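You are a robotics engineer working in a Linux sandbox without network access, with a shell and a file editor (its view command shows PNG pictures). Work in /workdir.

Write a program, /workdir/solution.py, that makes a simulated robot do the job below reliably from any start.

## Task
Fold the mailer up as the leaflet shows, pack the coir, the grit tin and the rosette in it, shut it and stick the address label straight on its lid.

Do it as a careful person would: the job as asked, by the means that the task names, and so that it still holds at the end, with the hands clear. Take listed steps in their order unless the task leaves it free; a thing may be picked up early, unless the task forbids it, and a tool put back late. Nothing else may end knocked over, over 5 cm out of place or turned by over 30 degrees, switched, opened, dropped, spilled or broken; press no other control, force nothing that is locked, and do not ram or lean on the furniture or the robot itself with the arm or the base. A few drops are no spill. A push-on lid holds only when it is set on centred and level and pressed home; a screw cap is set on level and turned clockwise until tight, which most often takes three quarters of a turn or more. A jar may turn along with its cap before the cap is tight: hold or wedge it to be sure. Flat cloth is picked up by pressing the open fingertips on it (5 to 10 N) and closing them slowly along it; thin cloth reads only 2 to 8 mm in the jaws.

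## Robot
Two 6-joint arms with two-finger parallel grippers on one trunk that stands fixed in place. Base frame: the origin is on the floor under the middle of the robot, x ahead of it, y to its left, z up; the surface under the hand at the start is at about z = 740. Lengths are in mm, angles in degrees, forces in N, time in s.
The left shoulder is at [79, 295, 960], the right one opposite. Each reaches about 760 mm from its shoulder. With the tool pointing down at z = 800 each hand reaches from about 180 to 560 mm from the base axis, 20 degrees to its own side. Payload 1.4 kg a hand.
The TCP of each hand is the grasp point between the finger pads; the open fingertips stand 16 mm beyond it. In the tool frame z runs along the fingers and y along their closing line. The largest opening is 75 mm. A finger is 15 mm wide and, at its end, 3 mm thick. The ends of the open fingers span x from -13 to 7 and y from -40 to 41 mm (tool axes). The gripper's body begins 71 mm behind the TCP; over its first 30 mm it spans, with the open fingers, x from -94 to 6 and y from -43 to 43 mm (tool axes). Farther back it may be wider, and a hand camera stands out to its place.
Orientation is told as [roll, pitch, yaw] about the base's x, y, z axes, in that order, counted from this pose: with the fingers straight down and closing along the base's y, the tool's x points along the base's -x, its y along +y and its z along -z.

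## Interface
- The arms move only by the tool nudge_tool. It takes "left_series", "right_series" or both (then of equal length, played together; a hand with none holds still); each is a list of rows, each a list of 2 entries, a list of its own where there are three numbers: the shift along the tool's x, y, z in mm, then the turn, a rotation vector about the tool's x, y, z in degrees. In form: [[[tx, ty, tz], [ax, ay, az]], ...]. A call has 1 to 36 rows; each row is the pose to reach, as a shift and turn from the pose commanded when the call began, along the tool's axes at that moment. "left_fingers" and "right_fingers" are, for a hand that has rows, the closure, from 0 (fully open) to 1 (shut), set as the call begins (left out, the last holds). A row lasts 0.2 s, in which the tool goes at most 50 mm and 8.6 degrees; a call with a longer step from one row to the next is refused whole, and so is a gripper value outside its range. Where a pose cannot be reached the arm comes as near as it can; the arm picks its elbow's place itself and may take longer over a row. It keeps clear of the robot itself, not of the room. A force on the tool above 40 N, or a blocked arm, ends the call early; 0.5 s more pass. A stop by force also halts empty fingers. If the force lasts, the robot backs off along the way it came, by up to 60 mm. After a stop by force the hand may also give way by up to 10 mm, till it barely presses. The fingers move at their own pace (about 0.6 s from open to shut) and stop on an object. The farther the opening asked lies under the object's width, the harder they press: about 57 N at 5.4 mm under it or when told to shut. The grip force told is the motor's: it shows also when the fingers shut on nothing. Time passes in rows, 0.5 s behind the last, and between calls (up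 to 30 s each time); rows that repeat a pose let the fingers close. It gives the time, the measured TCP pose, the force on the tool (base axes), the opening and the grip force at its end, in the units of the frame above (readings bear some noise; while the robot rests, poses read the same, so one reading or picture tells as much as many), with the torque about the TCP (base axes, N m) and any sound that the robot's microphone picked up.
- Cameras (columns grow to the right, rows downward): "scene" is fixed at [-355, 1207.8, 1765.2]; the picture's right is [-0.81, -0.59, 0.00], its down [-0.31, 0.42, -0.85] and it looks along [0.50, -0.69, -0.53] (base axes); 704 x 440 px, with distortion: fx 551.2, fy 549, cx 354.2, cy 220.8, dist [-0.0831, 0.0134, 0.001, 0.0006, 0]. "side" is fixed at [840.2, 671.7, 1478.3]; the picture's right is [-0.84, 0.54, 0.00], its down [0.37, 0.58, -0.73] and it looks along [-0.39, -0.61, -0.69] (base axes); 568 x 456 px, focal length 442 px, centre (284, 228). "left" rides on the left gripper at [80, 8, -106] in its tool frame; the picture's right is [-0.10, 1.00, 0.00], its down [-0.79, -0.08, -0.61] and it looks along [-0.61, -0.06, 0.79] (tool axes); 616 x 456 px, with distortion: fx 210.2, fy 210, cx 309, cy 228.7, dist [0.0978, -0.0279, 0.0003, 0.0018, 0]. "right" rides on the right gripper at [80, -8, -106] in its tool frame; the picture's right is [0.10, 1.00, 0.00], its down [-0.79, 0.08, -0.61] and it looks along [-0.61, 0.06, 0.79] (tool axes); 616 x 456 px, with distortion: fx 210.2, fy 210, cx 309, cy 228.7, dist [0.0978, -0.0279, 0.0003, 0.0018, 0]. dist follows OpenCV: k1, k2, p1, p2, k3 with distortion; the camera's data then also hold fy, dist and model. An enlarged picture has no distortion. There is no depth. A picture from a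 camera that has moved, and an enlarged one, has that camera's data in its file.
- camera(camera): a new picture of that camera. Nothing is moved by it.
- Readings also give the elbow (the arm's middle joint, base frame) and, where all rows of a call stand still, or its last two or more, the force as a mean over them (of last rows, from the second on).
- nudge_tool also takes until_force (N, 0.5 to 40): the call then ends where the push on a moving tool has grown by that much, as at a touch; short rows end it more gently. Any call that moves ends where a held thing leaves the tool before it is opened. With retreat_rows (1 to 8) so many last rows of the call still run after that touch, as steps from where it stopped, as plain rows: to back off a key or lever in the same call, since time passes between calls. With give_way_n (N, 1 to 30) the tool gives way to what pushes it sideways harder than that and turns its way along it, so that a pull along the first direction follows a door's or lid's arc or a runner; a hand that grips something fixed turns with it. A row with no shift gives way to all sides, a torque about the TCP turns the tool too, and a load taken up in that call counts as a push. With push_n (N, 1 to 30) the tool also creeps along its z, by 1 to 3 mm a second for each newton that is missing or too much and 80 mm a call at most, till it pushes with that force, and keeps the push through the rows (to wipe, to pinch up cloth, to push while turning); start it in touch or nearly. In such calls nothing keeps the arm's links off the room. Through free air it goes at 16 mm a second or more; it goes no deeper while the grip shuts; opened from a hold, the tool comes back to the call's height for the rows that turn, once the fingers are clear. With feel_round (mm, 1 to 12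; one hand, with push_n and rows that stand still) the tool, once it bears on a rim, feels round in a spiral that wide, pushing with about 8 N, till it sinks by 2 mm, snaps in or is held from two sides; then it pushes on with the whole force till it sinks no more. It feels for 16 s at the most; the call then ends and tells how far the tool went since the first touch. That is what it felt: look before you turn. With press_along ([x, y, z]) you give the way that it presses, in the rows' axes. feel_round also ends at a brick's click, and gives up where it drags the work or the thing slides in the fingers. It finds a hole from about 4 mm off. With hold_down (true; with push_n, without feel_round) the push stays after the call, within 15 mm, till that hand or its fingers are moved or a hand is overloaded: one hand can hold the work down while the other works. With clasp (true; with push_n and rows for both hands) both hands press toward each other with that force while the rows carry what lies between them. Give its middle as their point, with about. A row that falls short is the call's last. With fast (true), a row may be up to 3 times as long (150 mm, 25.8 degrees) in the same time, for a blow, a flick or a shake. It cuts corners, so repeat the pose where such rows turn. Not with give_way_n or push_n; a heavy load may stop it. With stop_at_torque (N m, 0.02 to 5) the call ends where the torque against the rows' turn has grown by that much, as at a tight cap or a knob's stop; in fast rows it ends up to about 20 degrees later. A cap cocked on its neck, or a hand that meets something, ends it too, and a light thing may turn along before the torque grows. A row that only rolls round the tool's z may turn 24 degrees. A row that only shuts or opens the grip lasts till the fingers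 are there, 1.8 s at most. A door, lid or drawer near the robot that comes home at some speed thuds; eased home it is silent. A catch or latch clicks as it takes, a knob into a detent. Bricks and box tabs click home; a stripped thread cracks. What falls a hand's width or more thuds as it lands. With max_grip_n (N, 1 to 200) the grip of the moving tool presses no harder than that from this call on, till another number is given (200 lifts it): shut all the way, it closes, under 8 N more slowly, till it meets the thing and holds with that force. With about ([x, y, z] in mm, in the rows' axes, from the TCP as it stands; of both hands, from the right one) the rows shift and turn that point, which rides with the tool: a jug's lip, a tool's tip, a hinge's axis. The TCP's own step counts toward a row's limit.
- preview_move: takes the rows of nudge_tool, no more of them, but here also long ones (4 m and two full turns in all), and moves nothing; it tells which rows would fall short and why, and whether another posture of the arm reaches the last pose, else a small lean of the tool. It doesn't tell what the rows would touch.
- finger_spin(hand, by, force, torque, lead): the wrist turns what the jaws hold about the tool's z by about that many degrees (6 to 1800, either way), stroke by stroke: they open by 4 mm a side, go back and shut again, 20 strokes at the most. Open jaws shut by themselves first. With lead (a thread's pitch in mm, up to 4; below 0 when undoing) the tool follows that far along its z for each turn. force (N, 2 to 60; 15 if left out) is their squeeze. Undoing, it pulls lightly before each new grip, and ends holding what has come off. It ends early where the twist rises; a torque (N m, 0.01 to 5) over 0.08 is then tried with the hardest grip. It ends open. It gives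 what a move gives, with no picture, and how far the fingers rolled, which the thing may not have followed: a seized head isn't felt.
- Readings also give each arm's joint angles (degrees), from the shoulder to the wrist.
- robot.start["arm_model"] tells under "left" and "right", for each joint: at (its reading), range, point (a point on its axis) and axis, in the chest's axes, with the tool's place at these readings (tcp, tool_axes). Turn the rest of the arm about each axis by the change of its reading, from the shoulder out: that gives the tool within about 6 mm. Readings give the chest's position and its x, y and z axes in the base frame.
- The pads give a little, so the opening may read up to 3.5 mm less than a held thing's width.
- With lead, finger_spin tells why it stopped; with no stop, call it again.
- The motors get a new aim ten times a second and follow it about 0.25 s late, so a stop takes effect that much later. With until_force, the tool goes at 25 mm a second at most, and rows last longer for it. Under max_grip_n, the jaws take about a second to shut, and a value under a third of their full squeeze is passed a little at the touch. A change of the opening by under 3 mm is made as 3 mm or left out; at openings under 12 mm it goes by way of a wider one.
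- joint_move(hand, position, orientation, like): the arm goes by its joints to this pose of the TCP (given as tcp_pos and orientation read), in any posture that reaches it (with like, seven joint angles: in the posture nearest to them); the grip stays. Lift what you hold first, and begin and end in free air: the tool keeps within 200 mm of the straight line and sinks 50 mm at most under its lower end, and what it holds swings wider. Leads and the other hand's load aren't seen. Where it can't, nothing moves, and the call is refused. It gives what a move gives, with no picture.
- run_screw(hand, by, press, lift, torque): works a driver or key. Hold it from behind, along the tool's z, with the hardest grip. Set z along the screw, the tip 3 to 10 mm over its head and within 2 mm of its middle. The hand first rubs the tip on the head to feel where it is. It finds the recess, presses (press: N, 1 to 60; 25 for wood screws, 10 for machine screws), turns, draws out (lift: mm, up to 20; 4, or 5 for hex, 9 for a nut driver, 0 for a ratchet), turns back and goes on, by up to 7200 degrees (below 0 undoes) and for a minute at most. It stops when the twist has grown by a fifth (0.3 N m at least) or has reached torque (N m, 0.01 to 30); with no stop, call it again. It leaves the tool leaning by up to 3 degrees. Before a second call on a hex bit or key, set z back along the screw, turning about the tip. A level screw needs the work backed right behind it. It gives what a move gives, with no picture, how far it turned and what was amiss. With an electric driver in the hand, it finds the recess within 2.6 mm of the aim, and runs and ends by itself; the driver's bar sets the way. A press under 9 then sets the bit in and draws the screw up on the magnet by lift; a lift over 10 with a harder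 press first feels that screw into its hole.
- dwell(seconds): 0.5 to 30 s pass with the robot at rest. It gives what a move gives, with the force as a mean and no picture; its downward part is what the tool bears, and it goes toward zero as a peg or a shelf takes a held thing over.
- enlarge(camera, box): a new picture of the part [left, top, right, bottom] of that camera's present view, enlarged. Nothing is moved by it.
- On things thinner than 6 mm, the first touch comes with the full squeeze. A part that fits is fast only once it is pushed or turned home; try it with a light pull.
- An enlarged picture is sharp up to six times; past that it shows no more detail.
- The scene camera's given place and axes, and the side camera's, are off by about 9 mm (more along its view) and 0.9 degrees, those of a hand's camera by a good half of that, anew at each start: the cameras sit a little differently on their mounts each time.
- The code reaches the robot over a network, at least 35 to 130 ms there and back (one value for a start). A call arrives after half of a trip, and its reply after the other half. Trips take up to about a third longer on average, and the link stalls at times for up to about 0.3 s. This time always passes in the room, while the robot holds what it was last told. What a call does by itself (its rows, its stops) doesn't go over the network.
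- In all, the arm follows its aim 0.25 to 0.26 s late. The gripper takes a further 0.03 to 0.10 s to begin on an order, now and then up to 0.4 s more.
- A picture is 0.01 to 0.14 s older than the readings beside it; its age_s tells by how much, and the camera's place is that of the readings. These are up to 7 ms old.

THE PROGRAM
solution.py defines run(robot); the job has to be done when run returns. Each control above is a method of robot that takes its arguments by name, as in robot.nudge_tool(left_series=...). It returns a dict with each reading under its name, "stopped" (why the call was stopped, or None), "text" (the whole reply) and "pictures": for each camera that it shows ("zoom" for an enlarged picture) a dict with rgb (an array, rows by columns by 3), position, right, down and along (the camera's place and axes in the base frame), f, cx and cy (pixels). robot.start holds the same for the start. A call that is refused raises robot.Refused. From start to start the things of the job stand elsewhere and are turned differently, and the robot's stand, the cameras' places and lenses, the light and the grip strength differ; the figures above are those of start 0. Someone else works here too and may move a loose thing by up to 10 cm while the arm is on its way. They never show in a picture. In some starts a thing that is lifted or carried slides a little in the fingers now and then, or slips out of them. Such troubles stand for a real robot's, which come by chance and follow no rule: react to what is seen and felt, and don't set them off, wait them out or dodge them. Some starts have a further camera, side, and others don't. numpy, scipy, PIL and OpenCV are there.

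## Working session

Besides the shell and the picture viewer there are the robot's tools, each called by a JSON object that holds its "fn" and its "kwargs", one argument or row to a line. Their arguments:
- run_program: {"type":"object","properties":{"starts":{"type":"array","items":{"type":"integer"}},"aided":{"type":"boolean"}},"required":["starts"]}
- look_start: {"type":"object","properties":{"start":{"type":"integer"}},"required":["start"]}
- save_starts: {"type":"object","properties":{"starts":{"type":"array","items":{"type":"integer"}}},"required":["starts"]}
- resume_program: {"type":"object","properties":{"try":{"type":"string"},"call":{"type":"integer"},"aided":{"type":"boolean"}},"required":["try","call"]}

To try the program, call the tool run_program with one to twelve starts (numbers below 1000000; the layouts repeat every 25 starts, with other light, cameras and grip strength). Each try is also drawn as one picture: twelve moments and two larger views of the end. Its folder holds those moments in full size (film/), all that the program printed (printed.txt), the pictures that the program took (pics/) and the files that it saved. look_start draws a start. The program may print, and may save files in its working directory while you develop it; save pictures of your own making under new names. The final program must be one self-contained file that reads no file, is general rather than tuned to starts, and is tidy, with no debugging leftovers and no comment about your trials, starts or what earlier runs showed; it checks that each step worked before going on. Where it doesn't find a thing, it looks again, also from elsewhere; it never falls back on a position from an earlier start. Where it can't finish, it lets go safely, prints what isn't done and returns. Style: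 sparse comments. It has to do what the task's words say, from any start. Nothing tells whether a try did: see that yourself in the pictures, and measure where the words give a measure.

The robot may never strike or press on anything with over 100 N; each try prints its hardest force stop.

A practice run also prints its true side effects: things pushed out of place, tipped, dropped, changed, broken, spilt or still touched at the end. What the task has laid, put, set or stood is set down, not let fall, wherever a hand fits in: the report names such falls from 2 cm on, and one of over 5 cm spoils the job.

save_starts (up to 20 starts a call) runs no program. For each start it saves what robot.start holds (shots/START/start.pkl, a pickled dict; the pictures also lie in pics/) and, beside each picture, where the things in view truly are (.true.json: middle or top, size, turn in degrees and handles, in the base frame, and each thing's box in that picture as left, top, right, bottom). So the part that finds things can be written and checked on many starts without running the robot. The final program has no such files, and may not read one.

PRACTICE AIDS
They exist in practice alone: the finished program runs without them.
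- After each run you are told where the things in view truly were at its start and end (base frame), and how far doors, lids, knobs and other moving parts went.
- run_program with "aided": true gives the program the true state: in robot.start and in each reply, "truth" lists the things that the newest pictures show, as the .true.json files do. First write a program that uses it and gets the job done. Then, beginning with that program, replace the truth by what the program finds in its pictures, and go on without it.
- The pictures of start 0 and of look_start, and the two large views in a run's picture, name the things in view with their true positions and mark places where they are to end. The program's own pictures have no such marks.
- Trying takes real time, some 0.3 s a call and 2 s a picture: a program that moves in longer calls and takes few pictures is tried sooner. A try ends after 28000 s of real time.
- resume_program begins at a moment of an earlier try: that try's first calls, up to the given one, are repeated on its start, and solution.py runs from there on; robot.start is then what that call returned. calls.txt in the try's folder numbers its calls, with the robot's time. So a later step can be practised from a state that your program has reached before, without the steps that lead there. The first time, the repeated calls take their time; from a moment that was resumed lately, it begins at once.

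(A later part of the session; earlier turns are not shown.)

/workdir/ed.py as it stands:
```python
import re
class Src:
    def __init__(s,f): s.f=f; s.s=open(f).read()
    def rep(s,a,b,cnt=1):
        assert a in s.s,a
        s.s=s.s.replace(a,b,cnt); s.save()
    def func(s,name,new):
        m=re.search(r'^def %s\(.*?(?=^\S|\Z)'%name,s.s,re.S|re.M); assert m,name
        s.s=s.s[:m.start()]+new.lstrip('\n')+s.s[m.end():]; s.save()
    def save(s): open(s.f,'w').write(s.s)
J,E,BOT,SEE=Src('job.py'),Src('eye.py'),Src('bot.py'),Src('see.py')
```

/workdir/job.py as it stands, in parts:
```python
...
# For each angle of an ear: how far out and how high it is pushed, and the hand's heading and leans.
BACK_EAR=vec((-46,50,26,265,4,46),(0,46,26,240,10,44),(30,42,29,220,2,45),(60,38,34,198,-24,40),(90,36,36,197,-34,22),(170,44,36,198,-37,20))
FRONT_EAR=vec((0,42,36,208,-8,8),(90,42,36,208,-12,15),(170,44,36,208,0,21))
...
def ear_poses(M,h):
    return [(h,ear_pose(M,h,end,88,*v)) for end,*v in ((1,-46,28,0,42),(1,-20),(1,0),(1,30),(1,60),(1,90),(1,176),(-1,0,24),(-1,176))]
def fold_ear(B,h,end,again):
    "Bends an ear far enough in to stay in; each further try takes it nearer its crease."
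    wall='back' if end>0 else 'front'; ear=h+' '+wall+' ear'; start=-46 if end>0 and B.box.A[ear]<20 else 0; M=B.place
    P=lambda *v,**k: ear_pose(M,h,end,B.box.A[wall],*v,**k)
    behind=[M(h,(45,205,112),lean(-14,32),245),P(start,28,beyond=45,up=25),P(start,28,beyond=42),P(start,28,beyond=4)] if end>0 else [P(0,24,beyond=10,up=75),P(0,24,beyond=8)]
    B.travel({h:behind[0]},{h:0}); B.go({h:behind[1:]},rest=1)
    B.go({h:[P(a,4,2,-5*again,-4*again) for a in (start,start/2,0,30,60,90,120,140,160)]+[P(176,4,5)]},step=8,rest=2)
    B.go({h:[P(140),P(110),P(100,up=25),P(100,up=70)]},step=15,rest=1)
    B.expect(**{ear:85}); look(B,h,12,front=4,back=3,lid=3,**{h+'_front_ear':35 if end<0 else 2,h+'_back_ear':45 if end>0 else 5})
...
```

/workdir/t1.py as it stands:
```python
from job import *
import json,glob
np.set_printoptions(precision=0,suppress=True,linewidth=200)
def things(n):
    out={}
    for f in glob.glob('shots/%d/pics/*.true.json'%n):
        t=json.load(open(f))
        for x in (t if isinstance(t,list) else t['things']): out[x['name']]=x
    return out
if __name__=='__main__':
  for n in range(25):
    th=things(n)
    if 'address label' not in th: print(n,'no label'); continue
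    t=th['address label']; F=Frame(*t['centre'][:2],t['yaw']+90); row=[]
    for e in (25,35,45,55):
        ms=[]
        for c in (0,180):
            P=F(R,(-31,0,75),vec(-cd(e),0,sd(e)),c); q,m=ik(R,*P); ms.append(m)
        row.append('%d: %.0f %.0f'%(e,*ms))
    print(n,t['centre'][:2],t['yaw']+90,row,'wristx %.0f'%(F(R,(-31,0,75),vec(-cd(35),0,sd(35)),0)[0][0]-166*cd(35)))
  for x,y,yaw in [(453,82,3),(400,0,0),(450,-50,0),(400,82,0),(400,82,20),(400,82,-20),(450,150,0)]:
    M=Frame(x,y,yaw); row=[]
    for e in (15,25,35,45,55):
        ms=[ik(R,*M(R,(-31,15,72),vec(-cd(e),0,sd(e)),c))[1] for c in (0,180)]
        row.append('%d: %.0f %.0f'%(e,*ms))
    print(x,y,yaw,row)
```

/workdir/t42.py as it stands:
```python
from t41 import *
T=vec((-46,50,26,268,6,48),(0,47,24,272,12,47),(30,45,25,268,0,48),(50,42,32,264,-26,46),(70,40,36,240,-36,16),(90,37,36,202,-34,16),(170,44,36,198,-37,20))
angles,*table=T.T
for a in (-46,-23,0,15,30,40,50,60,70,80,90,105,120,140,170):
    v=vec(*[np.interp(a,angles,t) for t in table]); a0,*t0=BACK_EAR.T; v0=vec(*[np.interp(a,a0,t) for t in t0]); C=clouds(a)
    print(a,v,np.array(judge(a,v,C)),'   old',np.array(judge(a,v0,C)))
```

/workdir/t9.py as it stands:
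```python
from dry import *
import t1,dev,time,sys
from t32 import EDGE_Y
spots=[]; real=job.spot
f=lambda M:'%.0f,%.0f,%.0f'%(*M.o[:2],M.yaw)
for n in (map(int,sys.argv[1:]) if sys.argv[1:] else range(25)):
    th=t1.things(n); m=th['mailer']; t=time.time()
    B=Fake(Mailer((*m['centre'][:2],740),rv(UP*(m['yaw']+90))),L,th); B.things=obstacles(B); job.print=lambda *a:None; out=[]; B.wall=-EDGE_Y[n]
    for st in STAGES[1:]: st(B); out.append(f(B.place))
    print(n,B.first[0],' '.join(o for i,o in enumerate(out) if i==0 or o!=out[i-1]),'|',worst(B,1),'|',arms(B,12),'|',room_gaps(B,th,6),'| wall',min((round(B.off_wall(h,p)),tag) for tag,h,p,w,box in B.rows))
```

```bash
cd /workdir && sed -i 's/(50,42,32,264,-26,46),(70,40,36,240,-36,16),(90,37,36,202,-34,16)/(50,42,31,264,-28,49),(70,39,35,238,-37,28),(90,36,36,197,-34,22)/; s/(-46,50,26,268,6,48)/(-46,50,26,268,5,48)/' t42.py && python3 t42.py | sed -n 6,11p && python3 - <<'E'
from ed import *
J.rep("BACK_EAR=vec((-46,50,26,265,4,46),(0,46,26,240,10,44),(30,42,29,220,2,45),(60,38,34,198,-24,40),(90,36,36,197,-34,22),(170,44,36,198,-37,20))","BACK_EAR=vec((-46,50,26,268,5,48),(0,47,24,272,12,47),(30,45,25,268,0,48),(50,42,31,264,-28,49),(70,39,35,238,-37,28),(90,36,36,197,-34,22),(170,44,36,198,-37,20))")
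J.rep("for a in (start,start/2,0,30,60,90,120,140,160)]","for a in (start,start/2,0,30,50,70,90,120,140,160)]")
J.rep("((1,-46,28,0,42),(1,-20),(1,0),(1,30),(1,60),(1,90),(1,176),(-1,0,24),(-1,176))","((1,-46,28,0,42),(1,-20),(1,0),(1,30),(1,50),(1,80),(1,176),(-1,0,24),(-1,176))")
E
(for g in "0 1 2 3 4 5 6 7 8 9 10 11 12" "13 14 15 16 17 18 19 20 21 22 23 24"; do OMP_NUM_THREADS=1 python3 t9.py $g > v/t9_${g%% *}.txt 2>&1 & done; wait); cat v/t9_0.txt v/t9_13.txt | sed 's/| wall.*//; s/ 404,10,-0 404,14,2//' | cut -c1-300
```

```text
40 [ 44.  28. 266. -14.  48.] [254.  15.   4.  40.  26.]    old [322.  14.   5.  41.  22.]
50 [ 42.  31. 264. -28.  49.] [258.  17.   4.  43.  29.]    old [303.  18.   6.  30.  27.]
60 [ 40.  33. 251. -32.  38.] [246.  14.   3.  41.  31.]    old [288.  23.   6.  20.  30.]
70 [ 39.  35. 238. -37.  28.] [224.  18.   0.  34.  33.]    old [261.  24.   7.  16.  32.]
80 [ 38.  36. 218. -36.  25.] [242.  20.   3.  27.  34.]    old [251.  21.   6.  13.  33.]
90 [ 36.  36. 197. -34.  22.] [238.  16.   5.   9.  35.]    old [238.  16.   5.   9.  35.]
0 l 310,20,20 405,50,4 392,45,24 370,0,-0 370,60,-0 385,0,-0 425,0,24 |  |  | pinch_wing:74L[-5 goods/root+] pinch_wing:76L[1 goods/body] 
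1 l 280,10,-4 405,-20,4 392,-16,16 385,-10,4 385,-10,-8 385,-10,-0 410,0,28 | raise_back:114RT -12 raise_back:115RT -5 |  |  
2 l 295,30,-0 405,-30,4 392,-16,16 385,-20,12 340,0,4 385,-50,-0 410,10,20 | peel:515RT -7 peel:516RT -5 peel:518RT -8 peel:520RT -7 peel:521RT -5 offer:532RT -8 |  |  
3 l 310,60,-0 405,20,4 392,14,20 385,20,4 385,40,-4 385,0,-0 410,0,28 |  |  |  
4 l 310,70,-0 390,100,8 391,107,32 385,110,8 355,120,-0 385,0,-0 410,0,28 | raise_back:120LT -1 raise_back:120L -1J6 crease_back:129R -7far crease_back:131L -1J6 crease_back:131R -6far crease_back:133R -7far |  |  
5 l 280,-30,20 420,-130,12 393,-87,12 385,-80,4 385,-80,-8 385,-80,-0 425,20,8 | drag:40LT -18 drag:42LT -18 drag:34LT -2 drag:43LT -0 raise_back:114RT -18 raise_back:115L -1J3 raise_back:115RT -10 |  |  
6 l 295,30,-4 405,-50,8 392,4,20 385,-50,8 340,-40,-0 385,-70,-0 425,10,-0 | stick:540R -2J4 |  |  
7 l 310,60,-0 405,40,4 392,45,24 385,40,4 385,50,-4 385,0,-0 410,110,4 | stick:542R 1J4 |  |  
8 l 295,40,-0 405,0,4 392,-16,16 385,0,4 385,0,-4 385,0,-0 410,0,24 |  |  |  
9 l 310,90,4 390,90,8 391,107,32 385,100,8 385,130,-4 385,0,-0 425,20,8 | raise_back:120LT -1 crease_back:129R -4far crease_back:131R -3far crease_back:133R -3far |  |  
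10 l 295,40,-4 405,0,4 392,-16,16 385,0,4 385,10,-4 385,0,-0 410,0,24 |  |  |  
11 l 310,60,-0 405,50,4 391,66,28 385,60,4 385,90,-4 385,0,-0 425,10,-0 | drag:32RT -16 drag:34RT -29 drag:40RT -19 stick:540R -2J4 |  |  
12 l 310,60,-0 405,40,4 392,45,24 385,40,4 385,60,-4 385,0,-0 410,0,28 |  |  |  
13 l 310,60,-0 405,40,4 392,24,20 385,30,4 385,60,-4 385,0,-0 410,0,28 |  |  |  
14 l 310,60,-0 405,20,4 392,24,20 385,20,4 385,40,-4 385,0,-0 410,0,28 |  |  |  
15 l 310,60,-0 405,20,4 392,14,20 385,20,4 385,50,-4 385,0,-0 425,10,-0 | peel:515RT -2 stick:540R -2J4 |  |  
16 l 295,10,12 405,0,4 392,-16,16 385,0,4 385,0,-4 385,0,-0 410,0,28 | raise_back:114RT -2 |  |  
17 l 280,-30,20 405,-30,4 392,-16,16 385,-10,4 385,-10,-4 385,-10,-0 410,110,4 | drag:40LT -18 drag:42LT -18 drag:43LT -0 raise_back:114RT -18 raise_back:115L -1J3 raise_back:115RT -10 stick:542R 1J4 |  |  
18 l 310,50,4 405,30,4 392,45,24 385,40,4 385,50,-8 385,0,-0 425,0,24 |  |  |  
19 l 280,-10,8 405,-40,4 392,-16,16 385,-20,4 385,-20,-4 385,-20,-0 410,110,4 | raise_back:114RT -16 raise_back:115RT -8 stick:542R 1J4 |  |  
20 l 280,10,-8 405,-40,4 392,-16,16 385,-30,4 340,0,-0 385,-30,-0 410,0,32 | raise_back:114RT -15 raise_back:115RT -8 |  |  
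21 l 295,10,16 405,-50,4 393,-47,12 385,-40,4 385,-30,-4 385,-40,-0 410,0,24 | raise_back:114RT -3 |  |  
22 l 295,40,-0 405,10,4 392,4,20 385,10,4 385,40,-4 385,0,-0 410,80,4 | stick:540R 0J4 stick:542R 1J4 |  |  
23 l 310,60,-0 405,10,4 392,14,20 385,10,4 385,20,-4 385,0,-0 425,20,4 |  |  |  
24 l 295,0,20 405,0,4 392,-16,16 385,-70,4 385,0,-4 385,0,-0 410,0,28 | drag:40LT -3 drag:42LT -3 raise_back:114RT -3 |  |  
```

```bash
cd /workdir && python3 lint.py job eye; cat solution.py | head -50; wc -l kin.py see.py bot.py eye.py job.py dev.py
```

```text
import sys; sys.path.insert(0,'/workdir')
from dev import *
from job import *
def run(robot): play(robot,STEPS)
   55 kin.py
  253 see.py
  188 bot.py
  107 eye.py
  584 job.py
  141 dev.py
 1328 total
```

{"fn": "run_program", "kwargs": {
  "starts": [51,53,60,61,65,67,68,69,71,77,87,82],
  "aided": true
}}

```text
start 51: the program ran to its end; ended at 940 s after 558 calls; force stops 2, the hardest at 43 N; side effects: none; picture: runs/180_start51/film.png
truly, at the start (base frame, mm): mailer middle [318.0, 11.0, 741.0], turned -90.0 degrees; coir middle [345.0, 336.0, 760.0], turned 78.0 degrees; mailer inside top [322.0, 11.0, 743.0], turned -90.0 degrees; grit tin middle [428.0, 317.0, 760.0], turned 78.0 degrees; rosette middle [509.0, 298.0, 766.0], turned 78.0 degrees; address label middle [383.0, -396.0, 815.0], turned -59.0 degrees; mailer front wall middle [219.0, 11.0, 741.0], turned to 0.0 degrees (shut 90.0, open 0.0); mailer right front ear middle [220.0, -118.0, 741.0], turned to -0.0 degrees (shut 90.0, open 0.0); mailer right outer wall middle [317.0, -127.0, 741.0], turned to 0.0 degrees (shut 90.0, open 0.0); mailer right wall top middle [317.0, -165.0, 741.0], turned to 0.0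 degrees (shut 90.0, open 0.0); mailer back wall middle [416.0, 10.0, 741.0], turned to -0.0 degrees (shut 90.0, open 0.0); mailer right back ear middle [414.0, -118.0, 741.0], turned to 0.0 degrees (shut 90.0, open 0.0); mailer left front ear middle [221.0, 140.0, 741.0], turned to -0.0 degrees (shut 90.0, open 0.0); mailer right inner wall middle [317.0, -202.0, 741.0], turned to 0.0 degrees (shut 90.0, open 0.0); mailer left outer wall middle [318.0, 149.0, 741.0], turned to 0.0 degrees (shut 90.0, open 0.0); mailer left wall top middle [318.0, 187.0, 741.0], turned to 0.0 degrees (shut 90.0, open 0.0)
truly, at the end (base frame, mm): mailer middle [414.0, -9.0, 741.0], turned -74.0 degrees; coir middle [423.0, -61.0, 754.0], turned -74.0 degrees; mailer inside top [417.0, -8.0, 743.0], turned -74.0 degrees; grit tin middle [410.0, -4.0, 754.0], turned 65.0 degrees; rosette middle [391.0, 44.0, 760.0], turned 65.0 degrees; address label middle [414.0, -10.0, 811.0], turned -73.0 degrees; mailer left wall top middle [386.0, 87.0, 811.0], turned to 81.5 degrees (shut 90.0, open 0.0); mailer right wall top middle [442.0, -106.0, 811.0], turned to 79.2 degrees (shut 90.0, open 0.0); mailer right front ear middle [408.0, -116.0, 775.0], turned to 89.6 degrees (shut 90.0, open 0.0); mailer left front ear middle [351.0, 77.0, 775.0], turned to 89.6 degrees (shut 90.0, open 0.0); mailer left outer wall middle [385.0, 90.0, 776.0], turned to 89.7 degrees (shut 90.0, open 0.0); mailer left lid wing middle [388.0, 79.0, 782.0], turned to 89.2 degrees (shut 90.0, open 0.0); mailer left inner wall middle [387.0, 83.0, 778.0], turned to 97.8 degrees (shut 90.0, open 0.0); mailer right outer wall middle [443.0, -109.0, 776.0], turned to 89.7 degrees (shut 90.0, open 0.0); mailer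 right lid wing middle [440.0, -98.0, 782.0], turned to 89.2 degrees (shut 90.0, open 0.0); label feeder middle [415.0, -377.0, 777.0], turned -59.0 degrees
truly, parts that move: mailer front wall turns from 90 (shut) to 0 (open) degrees: 0 at the start, 0 to 90.8 on the way, 89.3 at the end; mailer right front ear turns from 90 (shut) to 0 (open) degrees: -0 at the start, -1.4 to 169.1 on the way, 89.6 at the end; mailer right outer wall turns from 90 (shut) to 0 (open) degrees: 0 at the start, -0.1 to 90.4 on the way, 89.7 at the end; mailer right wall top turns from 90 (shut) to 0 (open) degrees: 0 at the start, 0 to 82.9 on the way, 79.2 at the end; mailer back wall turns from 90 (shut) to 0 (open) degrees: -0 at the start, -0.5 to 162.6 on the way, 91 at the end; mailer right back ear turns from 90 (shut) to 0 (open) degrees: 0 at the start, -78.8 to 172 on the way, 89.6 at the end; mailer left front ear turns from 90 (shut) to 0 (open) degrees: -0 at the start, -0 to 172 on the way, 89.6 at the end; mailer right inner wall turns from 90 (shut) to 0 (open) degrees: 0 at the start, 0 to 110.4 on the way, 100.1 at the end

start 53: the program ran to its end; ended at 1399 s after 785 calls; force stops 0; side effects: none; picture: runs/180_start53/film.png
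truly, at the start (base frame, mm): mailer middle [357.0, 59.0, 741.0], turned -109.0 degrees; coir middle [546.0, 377.0, 760.0], turned -99.0 degrees; mailer inside top [361.0, 58.0, 743.0], turned -109.0 degrees; grit tin middle [462.0, 390.0, 760.0], turned -99.0 degrees; rosette middle [380.0, 404.0, 766.0], turned -99.0 degrees; address label middle [417.0, -331.0, 815.0], turned -70.0 degrees; mailer right front ear middle [223.0, -31.0, 741.0], turned to -0.0 degrees (shut 90.0, open 0.0); mailer right outer wall middle [312.0, -71.0, 741.0], turned to 0.0 degrees (shut 90.0, open 0.0); mailer right wall top middle [300.0, -107.0, 741.0], turned to 0.0 degrees (shut 90.0, open 0.0); mailer right inner wall middle [288.0, -142.0, 741.0], turned to 0.0 degrees (shut 90.0, open 0.0); mailer front wall middle [264.0, 91.0, 741.0], turned to 0.0 degrees (shut 90.0, open 0.0); mailer right back ear middle [407.0, -94.0, 741.0], turned to 0.0 degrees (shut 90.0, open 0.0); mailer back wall middle [450.0, 27.0, 741.0], turned to -0.0 degrees (shut 90.0, open 0.0); mailer left front ear middle [307.0, 213.0, 741.0], turned to -0.0 degrees (shut 90.0, open 0.0); mailer left wall top middle [414.0, 226.0, 741.0], turned to 0.0 degrees (shut 90.0, open 0.0); mailer left outer wall middle [402.0, 190.0, 741.0], turned to 0.0 degrees (shut 90.0, open 0.0)
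truly, at the end (base frame, mm): mailer middle [414.0, -3.0, 741.0], turned -69.0 degrees; coir middle [430.0, -45.0, 754.0], turned 114.0 degrees; mailer inside top [418.0, -2.0, 743.0], turned -69.0 degrees; grit tin middle [407.0, 17.0, 754.0], turned -139.0 degrees; rosette middle [391.0, 64.0, 760.0], turned -127.0 degrees; address label middle [416.0, -2.0, 810.0], turned -69.0 degrees; mailer left wall top middle [379.0, 90.0, 811.0], turned to 86.0 degrees (shut 90.0, open 0.0); mailer right wall top middle [450.0, -97.0, 811.0], turned to 84.0 degrees (shut 90.0, open 0.0); label feeder middle [452.0, -319.0, 777.0], turned -70.0 degrees; mailer right front ear middle [416.0, -110.0, 775.0], turned to 89.6 degrees (shut 90.0, open 0.0); mailer left outer wall middle [378.0, 93.0, 776.0], turned to 89.6 degrees (shut 90.0, open 0.0); mailer left front ear middle [346.0, 78.0, 775.0], turned to 89.6 degrees (shut 90.0, open 0.0); mailer left lid wing middle [382.0, 83.0, 782.0], turned to 89.2 degrees (shut 90.0, open 0.0); mailer left inner wall middle [380.0, 87.0, 777.0], turned to 93.4 degrees (shut 90.0, open 0.0); mailer right outer wall middle [451.0, -100.0, 776.0], turned to 89.6 degrees (shut 90.0, open 0.0); mailer right lid wing middle [447.0, -90.0, 782.0], turned to 89.2 degrees (shut 90.0, open 0.0)
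truly, parts that move: mailer right front ear turns from 90 (shut) to 0 (open) degrees: -0 at the start, -1.3 to 166.7 on the way, 89.6 at the end; mailer right outer wall turns from 90 (shut) to 0 (open) degrees: 0 at the start, -0.1 to 90.4 on the way, 89.6 at the end; mailer right wall top turns from 90 (shut) to 0 (open) degrees: 0 at the start, -0.9 to 90 on the way, 84 at the end; mailer right inner wall turns from 90 (shut) to 0 (open) degrees: 0 at the start, -1 to 110.8 on the way, 95.4 at the end; mailer front wall turns from 90 (shut) to 0 (open) degrees: 0 at the start, 0 to 90.6 on the way, 89.3 at the end; mailer right back ear turns from 90 (shut) to 0 (open) degrees: 0 at the start, -77.5 to 172 on the way, 89.6 at the end; mailer back wall turns from 90 (shut) to 0 (open) degrees: -0 at the start, -0.1 to 162 on the way, 91 at the end; mailer left front ear turns from 90 (shut) to 0 (open) degrees: -0 at the start, -0 to 172 on the way, 89.6 at the end

start 60: the program ran to its end; ended at 1354 s after 872 calls; force stops 1, the hardest at 48 N; side effects: parcel grit was dropped, not set down; grit tin was let fall 10 cm into its place; picture: runs/180_start60/film.png
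truly, at the start (base frame, mm): mailer middle [325.0, -55.0, 741.0], turned -112.0 degrees; coir middle [519.0, 324.0, 760.0], turned -105.0 degrees; mailer inside top [328.0, -56.0, 743.0], turned -112.0 degrees; grit tin middle [437.0, 347.0, 760.0], turned -105.0 degrees; rosette middle [357.0, 370.0, 766.0], turned -105.0 degrees; address label middle [379.0, -363.0, 815.0], turned -82.0 degrees; label feeder middle [416.0, -357.0, 777.0], turned -82.0 degrees; mailer right inner wall middle [246.0, -253.0, 741.0], turned to 0.0 degrees (shut 90.0, open 0.0); mailer left inner wall middle [403.0, 143.0, 741.0], turned to 0.0 degrees (shut 90.0, open 0.0); mailer left front ear middle [282.0, 101.0, 741.0], turned to -0.0 degrees (shut 90.0, open 0.0); mailer left wall top middle [390.0, 109.0, 741.0], turned to 0.0 degrees (shut 90.0, open 0.0); goods board middle [437.0, 347.0, 744.0], turned -105.0 degrees; mailer right wall top middle [260.0, -218.0, 741.0], turned to 0.0 degrees (shut 90.0, open 0.0); mailer left outer wall middle [376.0, 73.0, 741.0], turned to 0.0 degrees (shut 90.0, open 0.0); mailer right back ear middle [367.0, -210.0, 741.0], turned to 0.0 degrees (shut 90.0, open 0.0); mailer right outer wall middle [274.0, -183.0, 741.0], turned to 0.0 degrees (shut 90.0, open 0.0)
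truly, at the end (base frame, mm): mailer middle [409.0, -5.0, 741.0], turned -93.0 degrees; coir middle [405.0, -55.0, 754.0], turned 86.0 degrees; mailer inside top [413.0, -6.0, 743.0], turned -93.0 degrees; grit tin middle [414.0, 44.0, 754.0], turned -150.0 degrees; rosette middle [357.0, 370.0, 766.0], turned -105.0 degrees; address label middle [379.0, -363.0, 815.0], turned -82.0 degrees; mailer right lid wing middle [482.0, -127.0, 872.0], turned to 0.1 degrees (shut 90.0, open 0.0); mailer right wall top middle [404.0, -106.0, 811.0], turned to 82.3 degrees (shut 90.0, open 0.0); mailer right outer wall middle [404.0, -109.0, 776.0], turned to 89.6 degrees (shut 90.0, open 0.0); mailer right inner wall middle [404.0, -102.0, 777.0], turned to 97.1 degrees (shut 90.0, open 0.0); label feeder middle [416.0, -357.0, 777.0], turned -82.0 degrees; mailer right back ear middle [440.0, -107.0, 775.0], turned to 89.6 degrees (shut 90.0, open 0.0); goods board middle [437.0, 347.0, 744.0], turned -105.0 degrees; mailer tuck flap middle [507.0, -10.0, 963.0], turned to 0.1 degrees (shut 90.0, open 0.0); mailer lid middle [487.0, -9.0, 872.0], turned to -11.2 degrees (shut 90.0, open 0.0); mailer front wall middle [344.0, -3.0, 776.0], turned to 88.9 degrees (shut 90.0, open 0.0)
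truly, parts that move: mailer right inner wall turns from 90 (shut) to 0 (open) degrees: 0 at the start, 0 to 99.4 on the way, 97.1 at the end; mailer left inner wall turns from 90 (shut) to 0 (open) degrees: 0 at the start, -0.5 to 109.6 on the way, 98.5 at the end; mailer left front ear turns from 90 (shut) to 0 (open) degrees: -0 at the start, -0 to 172 on the way, 89.6 at the end; mailer left wall top turns from 90 (shut) to 0 (open) degrees: 0 at the start, -0.4 to 98.6 on the way, 80.8 at the end; mailer right wall top turns from 90 (shut) to 0 (open) degrees: 0 at the start, 0 to 99.5 on the way, 82.3 at the end; mailer left outer wall turns from 90 (shut) to 0 (open) degrees: 0 at the start, -0.2 to 90.4 on the way, 89.7 at the end; mailer right back ear turns from 90 (shut) to 0 (open) degrees: 0 at the start, -78.8 to 172 on the way, 89.6 at the end; mailer right outer wall turns from 90 (shut) to 0 (open) degrees: 0 at the start, 0 to 90.4 on the way, 89.6 at the end

start 61: the program ran to its end; ended at 1205 s after 710 calls; force stops 1, the hardest at 44 N; side effects: none; picture: runs/180_start61/film.png
truly, at the start (base frame, mm): mailer middle [296.0, 68.0, 741.0], turned -123.0 degrees; coir middle [444.0, 429.0, 760.0], turned -90.0 degrees; mailer inside top [299.0, 66.0, 743.0], turned -123.0 degrees; grit tin middle [359.0, 429.0, 760.0], turned -90.0 degrees; rosette middle [275.0, 430.0, 766.0], turned -90.0 degrees; address label middle [365.0, -290.0, 815.0], turned -79.0 degrees; mailer left front ear middle [283.0, 229.0, 741.0], turned to -0.0 degrees (shut 90.0, open 0.0); label feeder middle [402.0, -283.0, 777.0], turned -79.0 degrees; mailer left wall top middle [390.0, 216.0, 741.0], turned to 0.0 degrees (shut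 90.0, open 0.0); mailer left outer wall middle [370.0, 185.0, 741.0], turned to 0.0 degrees (shut 90.0, open 0.0); mailer left inner wall middle [410.0, 248.0, 741.0], turned to 0.0 degrees (shut 90.0, open 0.0); goods board middle [359.0, 429.0, 744.0], turned -90.0 degrees; mailer front wall middle [213.0, 121.0, 741.0], turned to 0.0 degrees (shut 90.0, open 0.0); mailer left back ear middle [447.0, 124.0, 741.0], turned to 0.0 degrees (shut 90.0, open 0.0); mailer right lid wing middle [398.0, -137.0, 741.0], turned to 0.0 degrees (shut 90.0, open 0.0); mailer right back ear middle [308.0, -93.0, 741.0], turned to 0.0 degrees (shut 90.0, open 0.0)
truly, at the end (base frame, mm): mailer middle [400.0, 155.0, 741.0], turned -85.0 degrees; coir middle [399.0, 101.0, 754.0], turned 95.0 degrees; mailer inside top [404.0, 155.0, 743.0], turned -85.0 degrees; grit tin middle [397.0, 158.0, 754.0], turned -130.0 degrees; rosette middle [392.0, 222.0, 760.0], turned -114.0 degrees; address label middle [313.0, 91.0, 777.0], turned -85.0 degrees; mailer right wall top middle [409.0, 55.0, 811.0], turned to 85.7 degrees (shut 90.0, open 0.0); mailer left wall top middle [392.0, 255.0, 811.0], turned to 87.9 degrees (shut 90.0, open 0.0); mailer right outer wall middle [409.0, 52.0, 776.0], turned to 89.6 degrees (shut 90.0, open 0.0); mailer right lid wing middle [409.0, 63.0, 782.0], turned to 89.2 degrees (shut 90.0, open 0.0); goods board middle [359.0, 429.0, 744.0], turned -90.0 degrees; mailer right inner wall middle [408.0, 59.0, 777.0], turned to 93.7 degrees (shut 90.0, open 0.0); mailer left front ear middle [356.0, 252.0, 775.0], turned to 89.6 degrees (shut 90.0, open 0.0); mailer left outer wall middle [391.0, 258.0, 776.0], turned to 89.6 degrees (shut 90.0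, open 0.0); mailer left lid wing middle [393.0, 247.0, 782.0], turned to 89.2 degrees (shut 90.0, open 0.0); mailer left inner wall middle [392.0, 251.0, 777.0], turned to 91.5 degrees (shut 90.0, open 0.0)
truly, parts that move: mailer left front ear turns from 90 (shut) to 0 (open) degrees: -0 at the start, -0 to 172 on the way, 89.6 at the end; mailer left wall top turns from 90 (shut) to 0 (open) degrees: 0 at the start, -0.1 to 98.5 on the way, 87.9 at the end; mailer left outer wall turns from 90 (shut) to 0 (open) degrees: 0 at the start, 0 to 90.4 on the way, 89.6 at the end; mailer left inner wall turns from 90 (shut) to 0 (open) degrees: 0 at the start, -0.3 to 109.7 on the way, 91.5 at the end; mailer front wall turns from 90 (shut) to 0 (open) degrees: 0 at the start, 0 to 98.5 on the way, 89.3 at the end; mailer left back ear turns from 90 (shut) to 0 (open) degrees: 0 at the start, -77.7 to 172 on the way, 89.6 at the end; mailer right lid wing turns from 90 (shut) to 0 (open) degrees: 0 at the start, 0 to 163 on the way, 89.2 at the end; mailer right back ear turns from 90 (shut) to 0 (open) degrees: 0 at the start, -77.7 to 172 on the way, 89.6 at the end

start 65: the program ran to its end; ended at 984 s after 510 calls; force stops 0; side effects: none; picture: runs/180_start65/film.png
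truly, at the start (base frame, mm): mailer middle [368.0, 19.0, 741.0], turned -91.0 degrees; coir middle [482.0, 425.0, 760.0], turned -83.0 degrees; mailer inside top [372.0, 19.0, 743.0], turned -91.0 degrees; grit tin middle [398.0, 415.0, 760.0], turned -83.0 degrees; rosette middle [315.0, 407.0, 766.0], turned -83.0 degrees; address label middle [375.0, -320.0, 815.0], turned -100.0 degrees; mailer front wall middle [269.0, 20.0, 741.0], turned to 0.0 degrees (shut 90.0, open 0.0); mailer right front ear middle [269.0, -109.0, 741.0], turned to -0.0 degrees (shut 90.0, open 0.0); mailer right outer wall middle [366.0, -119.0, 741.0], turned to 0.0 degrees (shut 90.0, open 0.0); mailer left front ear middle [272.0, 149.0, 741.0], turned to -0.0 degrees (shut 90.0, open 0.0); mailer right wall top middle [365.0, -157.0, 741.0], turned to 0.0 degrees (shut 90.0, open 0.0); mailer left outer wall middle [369.0, 157.0, 741.0], turned to 0.0 degrees (shut 90.0, open 0.0); mailer back wall middle [466.0, 18.0, 741.0], turned to -0.0 degrees (shut 90.0, open 0.0); mailer right inner wall middle [365.0, -194.0, 741.0], turned to 0.0 degrees (shut 90.0, open 0.0); mailer right back ear middle [463.0, -111.0, 741.0], turned to 0.0 degrees (shut 90.0, open 0.0); mailer left wall top middle [370.0, 195.0, 741.0], turned to 0.0 degrees (shut 90.0, open 0.0)
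truly, at the end (base frame, mm): mailer middle [359.0, 186.0, 741.0], turned -21.0 degrees; coir middle [407.0, 146.0, 754.0], turned -20.0 degrees; mailer inside top [361.0, 190.0, 743.0], turned -21.0 degrees; grit tin middle [322.0, 165.0, 754.0], turned -83.0 degrees; rosette middle [286.0, 198.0, 760.0], turned -41.0 degrees; address label middle [375.0, -320.0, 815.0], turned -100.0 degrees; mailer tuck flap middle [356.0, 178.0, 911.0], turned to 98.5 degrees (shut 90.0, open 0.0); mailer lid middle [374.0, 225.0, 869.0], turned to 22.1 degrees (shut 90.0, open 0.0); mailer left lid wing middle [277.0, 237.0, 860.0], turned to 82.7 degrees (shut 90.0, open 0.0); mailer left wall top middle [266.0, 222.0, 810.0], turned to 90.6 degrees (shut 90.0, open 0.0); mailer right lid wing middle [454.0, 167.0, 860.0], turned to 82.5 degrees (shut 90.0, open 0.0); mailer back wall middle [383.0, 246.0, 776.0], turned to 89.4 degrees (shut 90.0, open 0.0); mailer left inner wall middle [269.0, 221.0, 776.0], turned to 88.8 degrees (shut 90.0, open 0.0); mailer left back ear middle [279.0, 255.0, 775.0], turned to 89.6 degrees (shut 90.0, open 0.0); mailer left outer wall middle [263.0, 223.0, 776.0], turned to 89.6 degrees (shut 90.0, open 0.0); mailer right wall top middle [453.0, 149.0, 810.0], turned to 93.7 degrees (shut 90.0, open 0.0)
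truly, parts that move: mailer front wall turns from 90 (shut) to 0 (open) degrees: 0 at the start, 0 to 91.1 on the way, 90.6 at the end; mailer right front ear turns from 90 (shut) to 0 (open) degrees: -0 at the start, -1.6 to 166.3 on the way, 89.6 at the end; mailer right outer wall turns from 90 (shut) to 0 (open) degrees: 0 at the start, 0 to 90.4 on the way, 89.6 at the end; mailer left front ear turns from 90 (shut) to 0 (open) degrees: -0 at the start, -0 to 172 on the way, 89.6 at the end; mailer right wall top turns from 90 (shut) to 0 (open) degrees: 0 at the start, -0.1 to 94.9 on the way, 93.7 at the end; mailer left outer wall turns from 90 (shut) to 0 (open) degrees: 0 at the start, -0.2 to 90.4 on the way, 89.6 at the end; mailer back wall turns from 90 (shut) to 0 (open) degrees: -0 at the start, -0.1 to 162.7 on the way, 89.4 at the end; mailer right inner wall turns from 90 (shut) to 0 (open) degrees: 0 at the start, -0.3 to 111.7 on the way, 85.5 at the end

start 67: the program ran to its end; ended at 792 s after 518 calls; force stops 2, the hardest at 43 N; side effects: none; picture: runs/180_start67/film.png
truly, at the start (base frame, mm): mailer middle [335.0, -7.0, 741.0], turned -113.0 degrees; coir middle [224.0, 290.0, 760.0], turned 103.0 degrees; mailer inside top [339.0, -9.0, 743.0], turned -113.0 degrees; grit tin middle [307.0, 309.0, 760.0], turned 103.0 degrees; rosette middle [388.0, 325.0, 766.0], turned 103.0 degrees; address label middle [401.0, -362.0, 815.0], turned -119.0 degrees; goods board middle [307.0, 309.0, 744.0], turned 103.0 degrees; mailer right outer wall middle [282.0, -134.0, 741.0], turned to 0.0 degrees (shut 90.0, open 0.0); mailer right back ear middle [375.0, -164.0, 741.0], turned to 0.0 degrees (shut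 90.0, open 0.0); mailer right wall top middle [267.0, -169.0, 741.0], turned to 0.0 degrees (shut 90.0, open 0.0); mailer back wall middle [426.0, -45.0, 741.0], turned to -0.0 degrees (shut 90.0, open 0.0); mailer left inner wall middle [418.0, 189.0, 741.0], turned to 0.0 degrees (shut 90.0, open 0.0); mailer right inner wall middle [253.0, -204.0, 741.0], turned to 0.0 degrees (shut 90.0, open 0.0); mailer right front ear middle [196.0, -88.0, 741.0], turned to -0.0 degrees (shut 90.0, open 0.0); mailer left wall top middle [403.0, 155.0, 741.0], turned to 0.0 degrees (shut 90.0, open 0.0); mailer left front ear middle [295.0, 149.0, 741.0], turned to -0.0 degrees (shut 90.0, open 0.0)
truly, at the end (base frame, mm): mailer middle [419.0, 19.0, 741.0], turned -89.0 degrees; coir middle [224.0, 290.0, 760.0], turned 103.0 degrees; mailer inside top [423.0, 19.0, 743.0], turned -89.0 degrees; grit tin middle [307.0, 309.0, 760.0], turned 103.0 degrees; rosette middle [388.0, 325.0, 766.0], turned 103.0 degrees; address label middle [401.0, -362.0, 815.0], turned -119.0 degrees; mailer right lid wing middle [504.0, -97.0, 871.0], turned to 3.1 degrees (shut 90.0, open 0.0); mailer right wall top middle [421.0, -81.0, 811.0], turned to 82.3 degrees (shut 90.0, open 0.0); mailer right front ear middle [385.0, -82.0, 775.0], turned to 89.6 degrees (shut 90.0, open 0.0); mailer right outer wall middle [421.0, -85.0, 776.0], turned to 89.6 degrees (shut 90.0, open 0.0); mailer right inner wall middle [421.0, -77.0, 777.0], turned to 97.1 degrees (shut 90.0, open 0.0); mailer right back ear middle [456.0, -80.0, 775.0], turned to 89.6 degrees (shut 90.0, open 0.0); label feeder middle [434.0, -379.0, 777.0], turned -119.0 degrees; goods board middle [307.0, 309.0, 744.0],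 turned 103.0 degrees; mailer lid middle [502.0, 21.0, 870.0], turned to -17.3 degrees (shut 90.0, open 0.0); mailer tuck flap middle [531.0, 21.0, 959.0], turned to 0.1 degrees (shut 90.0, open 0.0)
truly, parts that move: mailer right outer wall turns from 90 (shut) to 0 (open) degrees: 0 at the start, 0 to 90.4 on the way, 89.6 at the end; mailer right back ear turns from 90 (shut) to 0 (open) degrees: 0 at the start, -77.7 to 172 on the way, 89.6 at the end; mailer right wall top turns from 90 (shut) to 0 (open) degrees: 0 at the start, -0.1 to 99 on the way, 82.3 at the end; mailer back wall turns from 90 (shut) to 0 (open) degrees: -0 at the start, -0.3 to 162.4 on the way, 89.6 at the end; mailer left inner wall turns from 90 (shut) to 0 (open) degrees: 0 at the start, -2.4 to 117.7 on the way, 100.2 at the end; mailer right inner wall turns from 90 (shut) to 0 (open) degrees: 0 at the start, -0.1 to 110.1 on the way, 97.1 at the end; mailer right front ear turns from 90 (shut) to 0 (open) degrees: -0 at the start, -0 to 172 on the way, 89.6 at the end; mailer left wall top turns from 90 (shut) to 0 (open) degrees: 0 at the start, -2.5 to 82.1 on the way, 79.1 at the end

start 68: the program ran to its end; ended at 1033 s after 623 calls; force stops 0; side effects: none; picture: runs/180_start68/film.png
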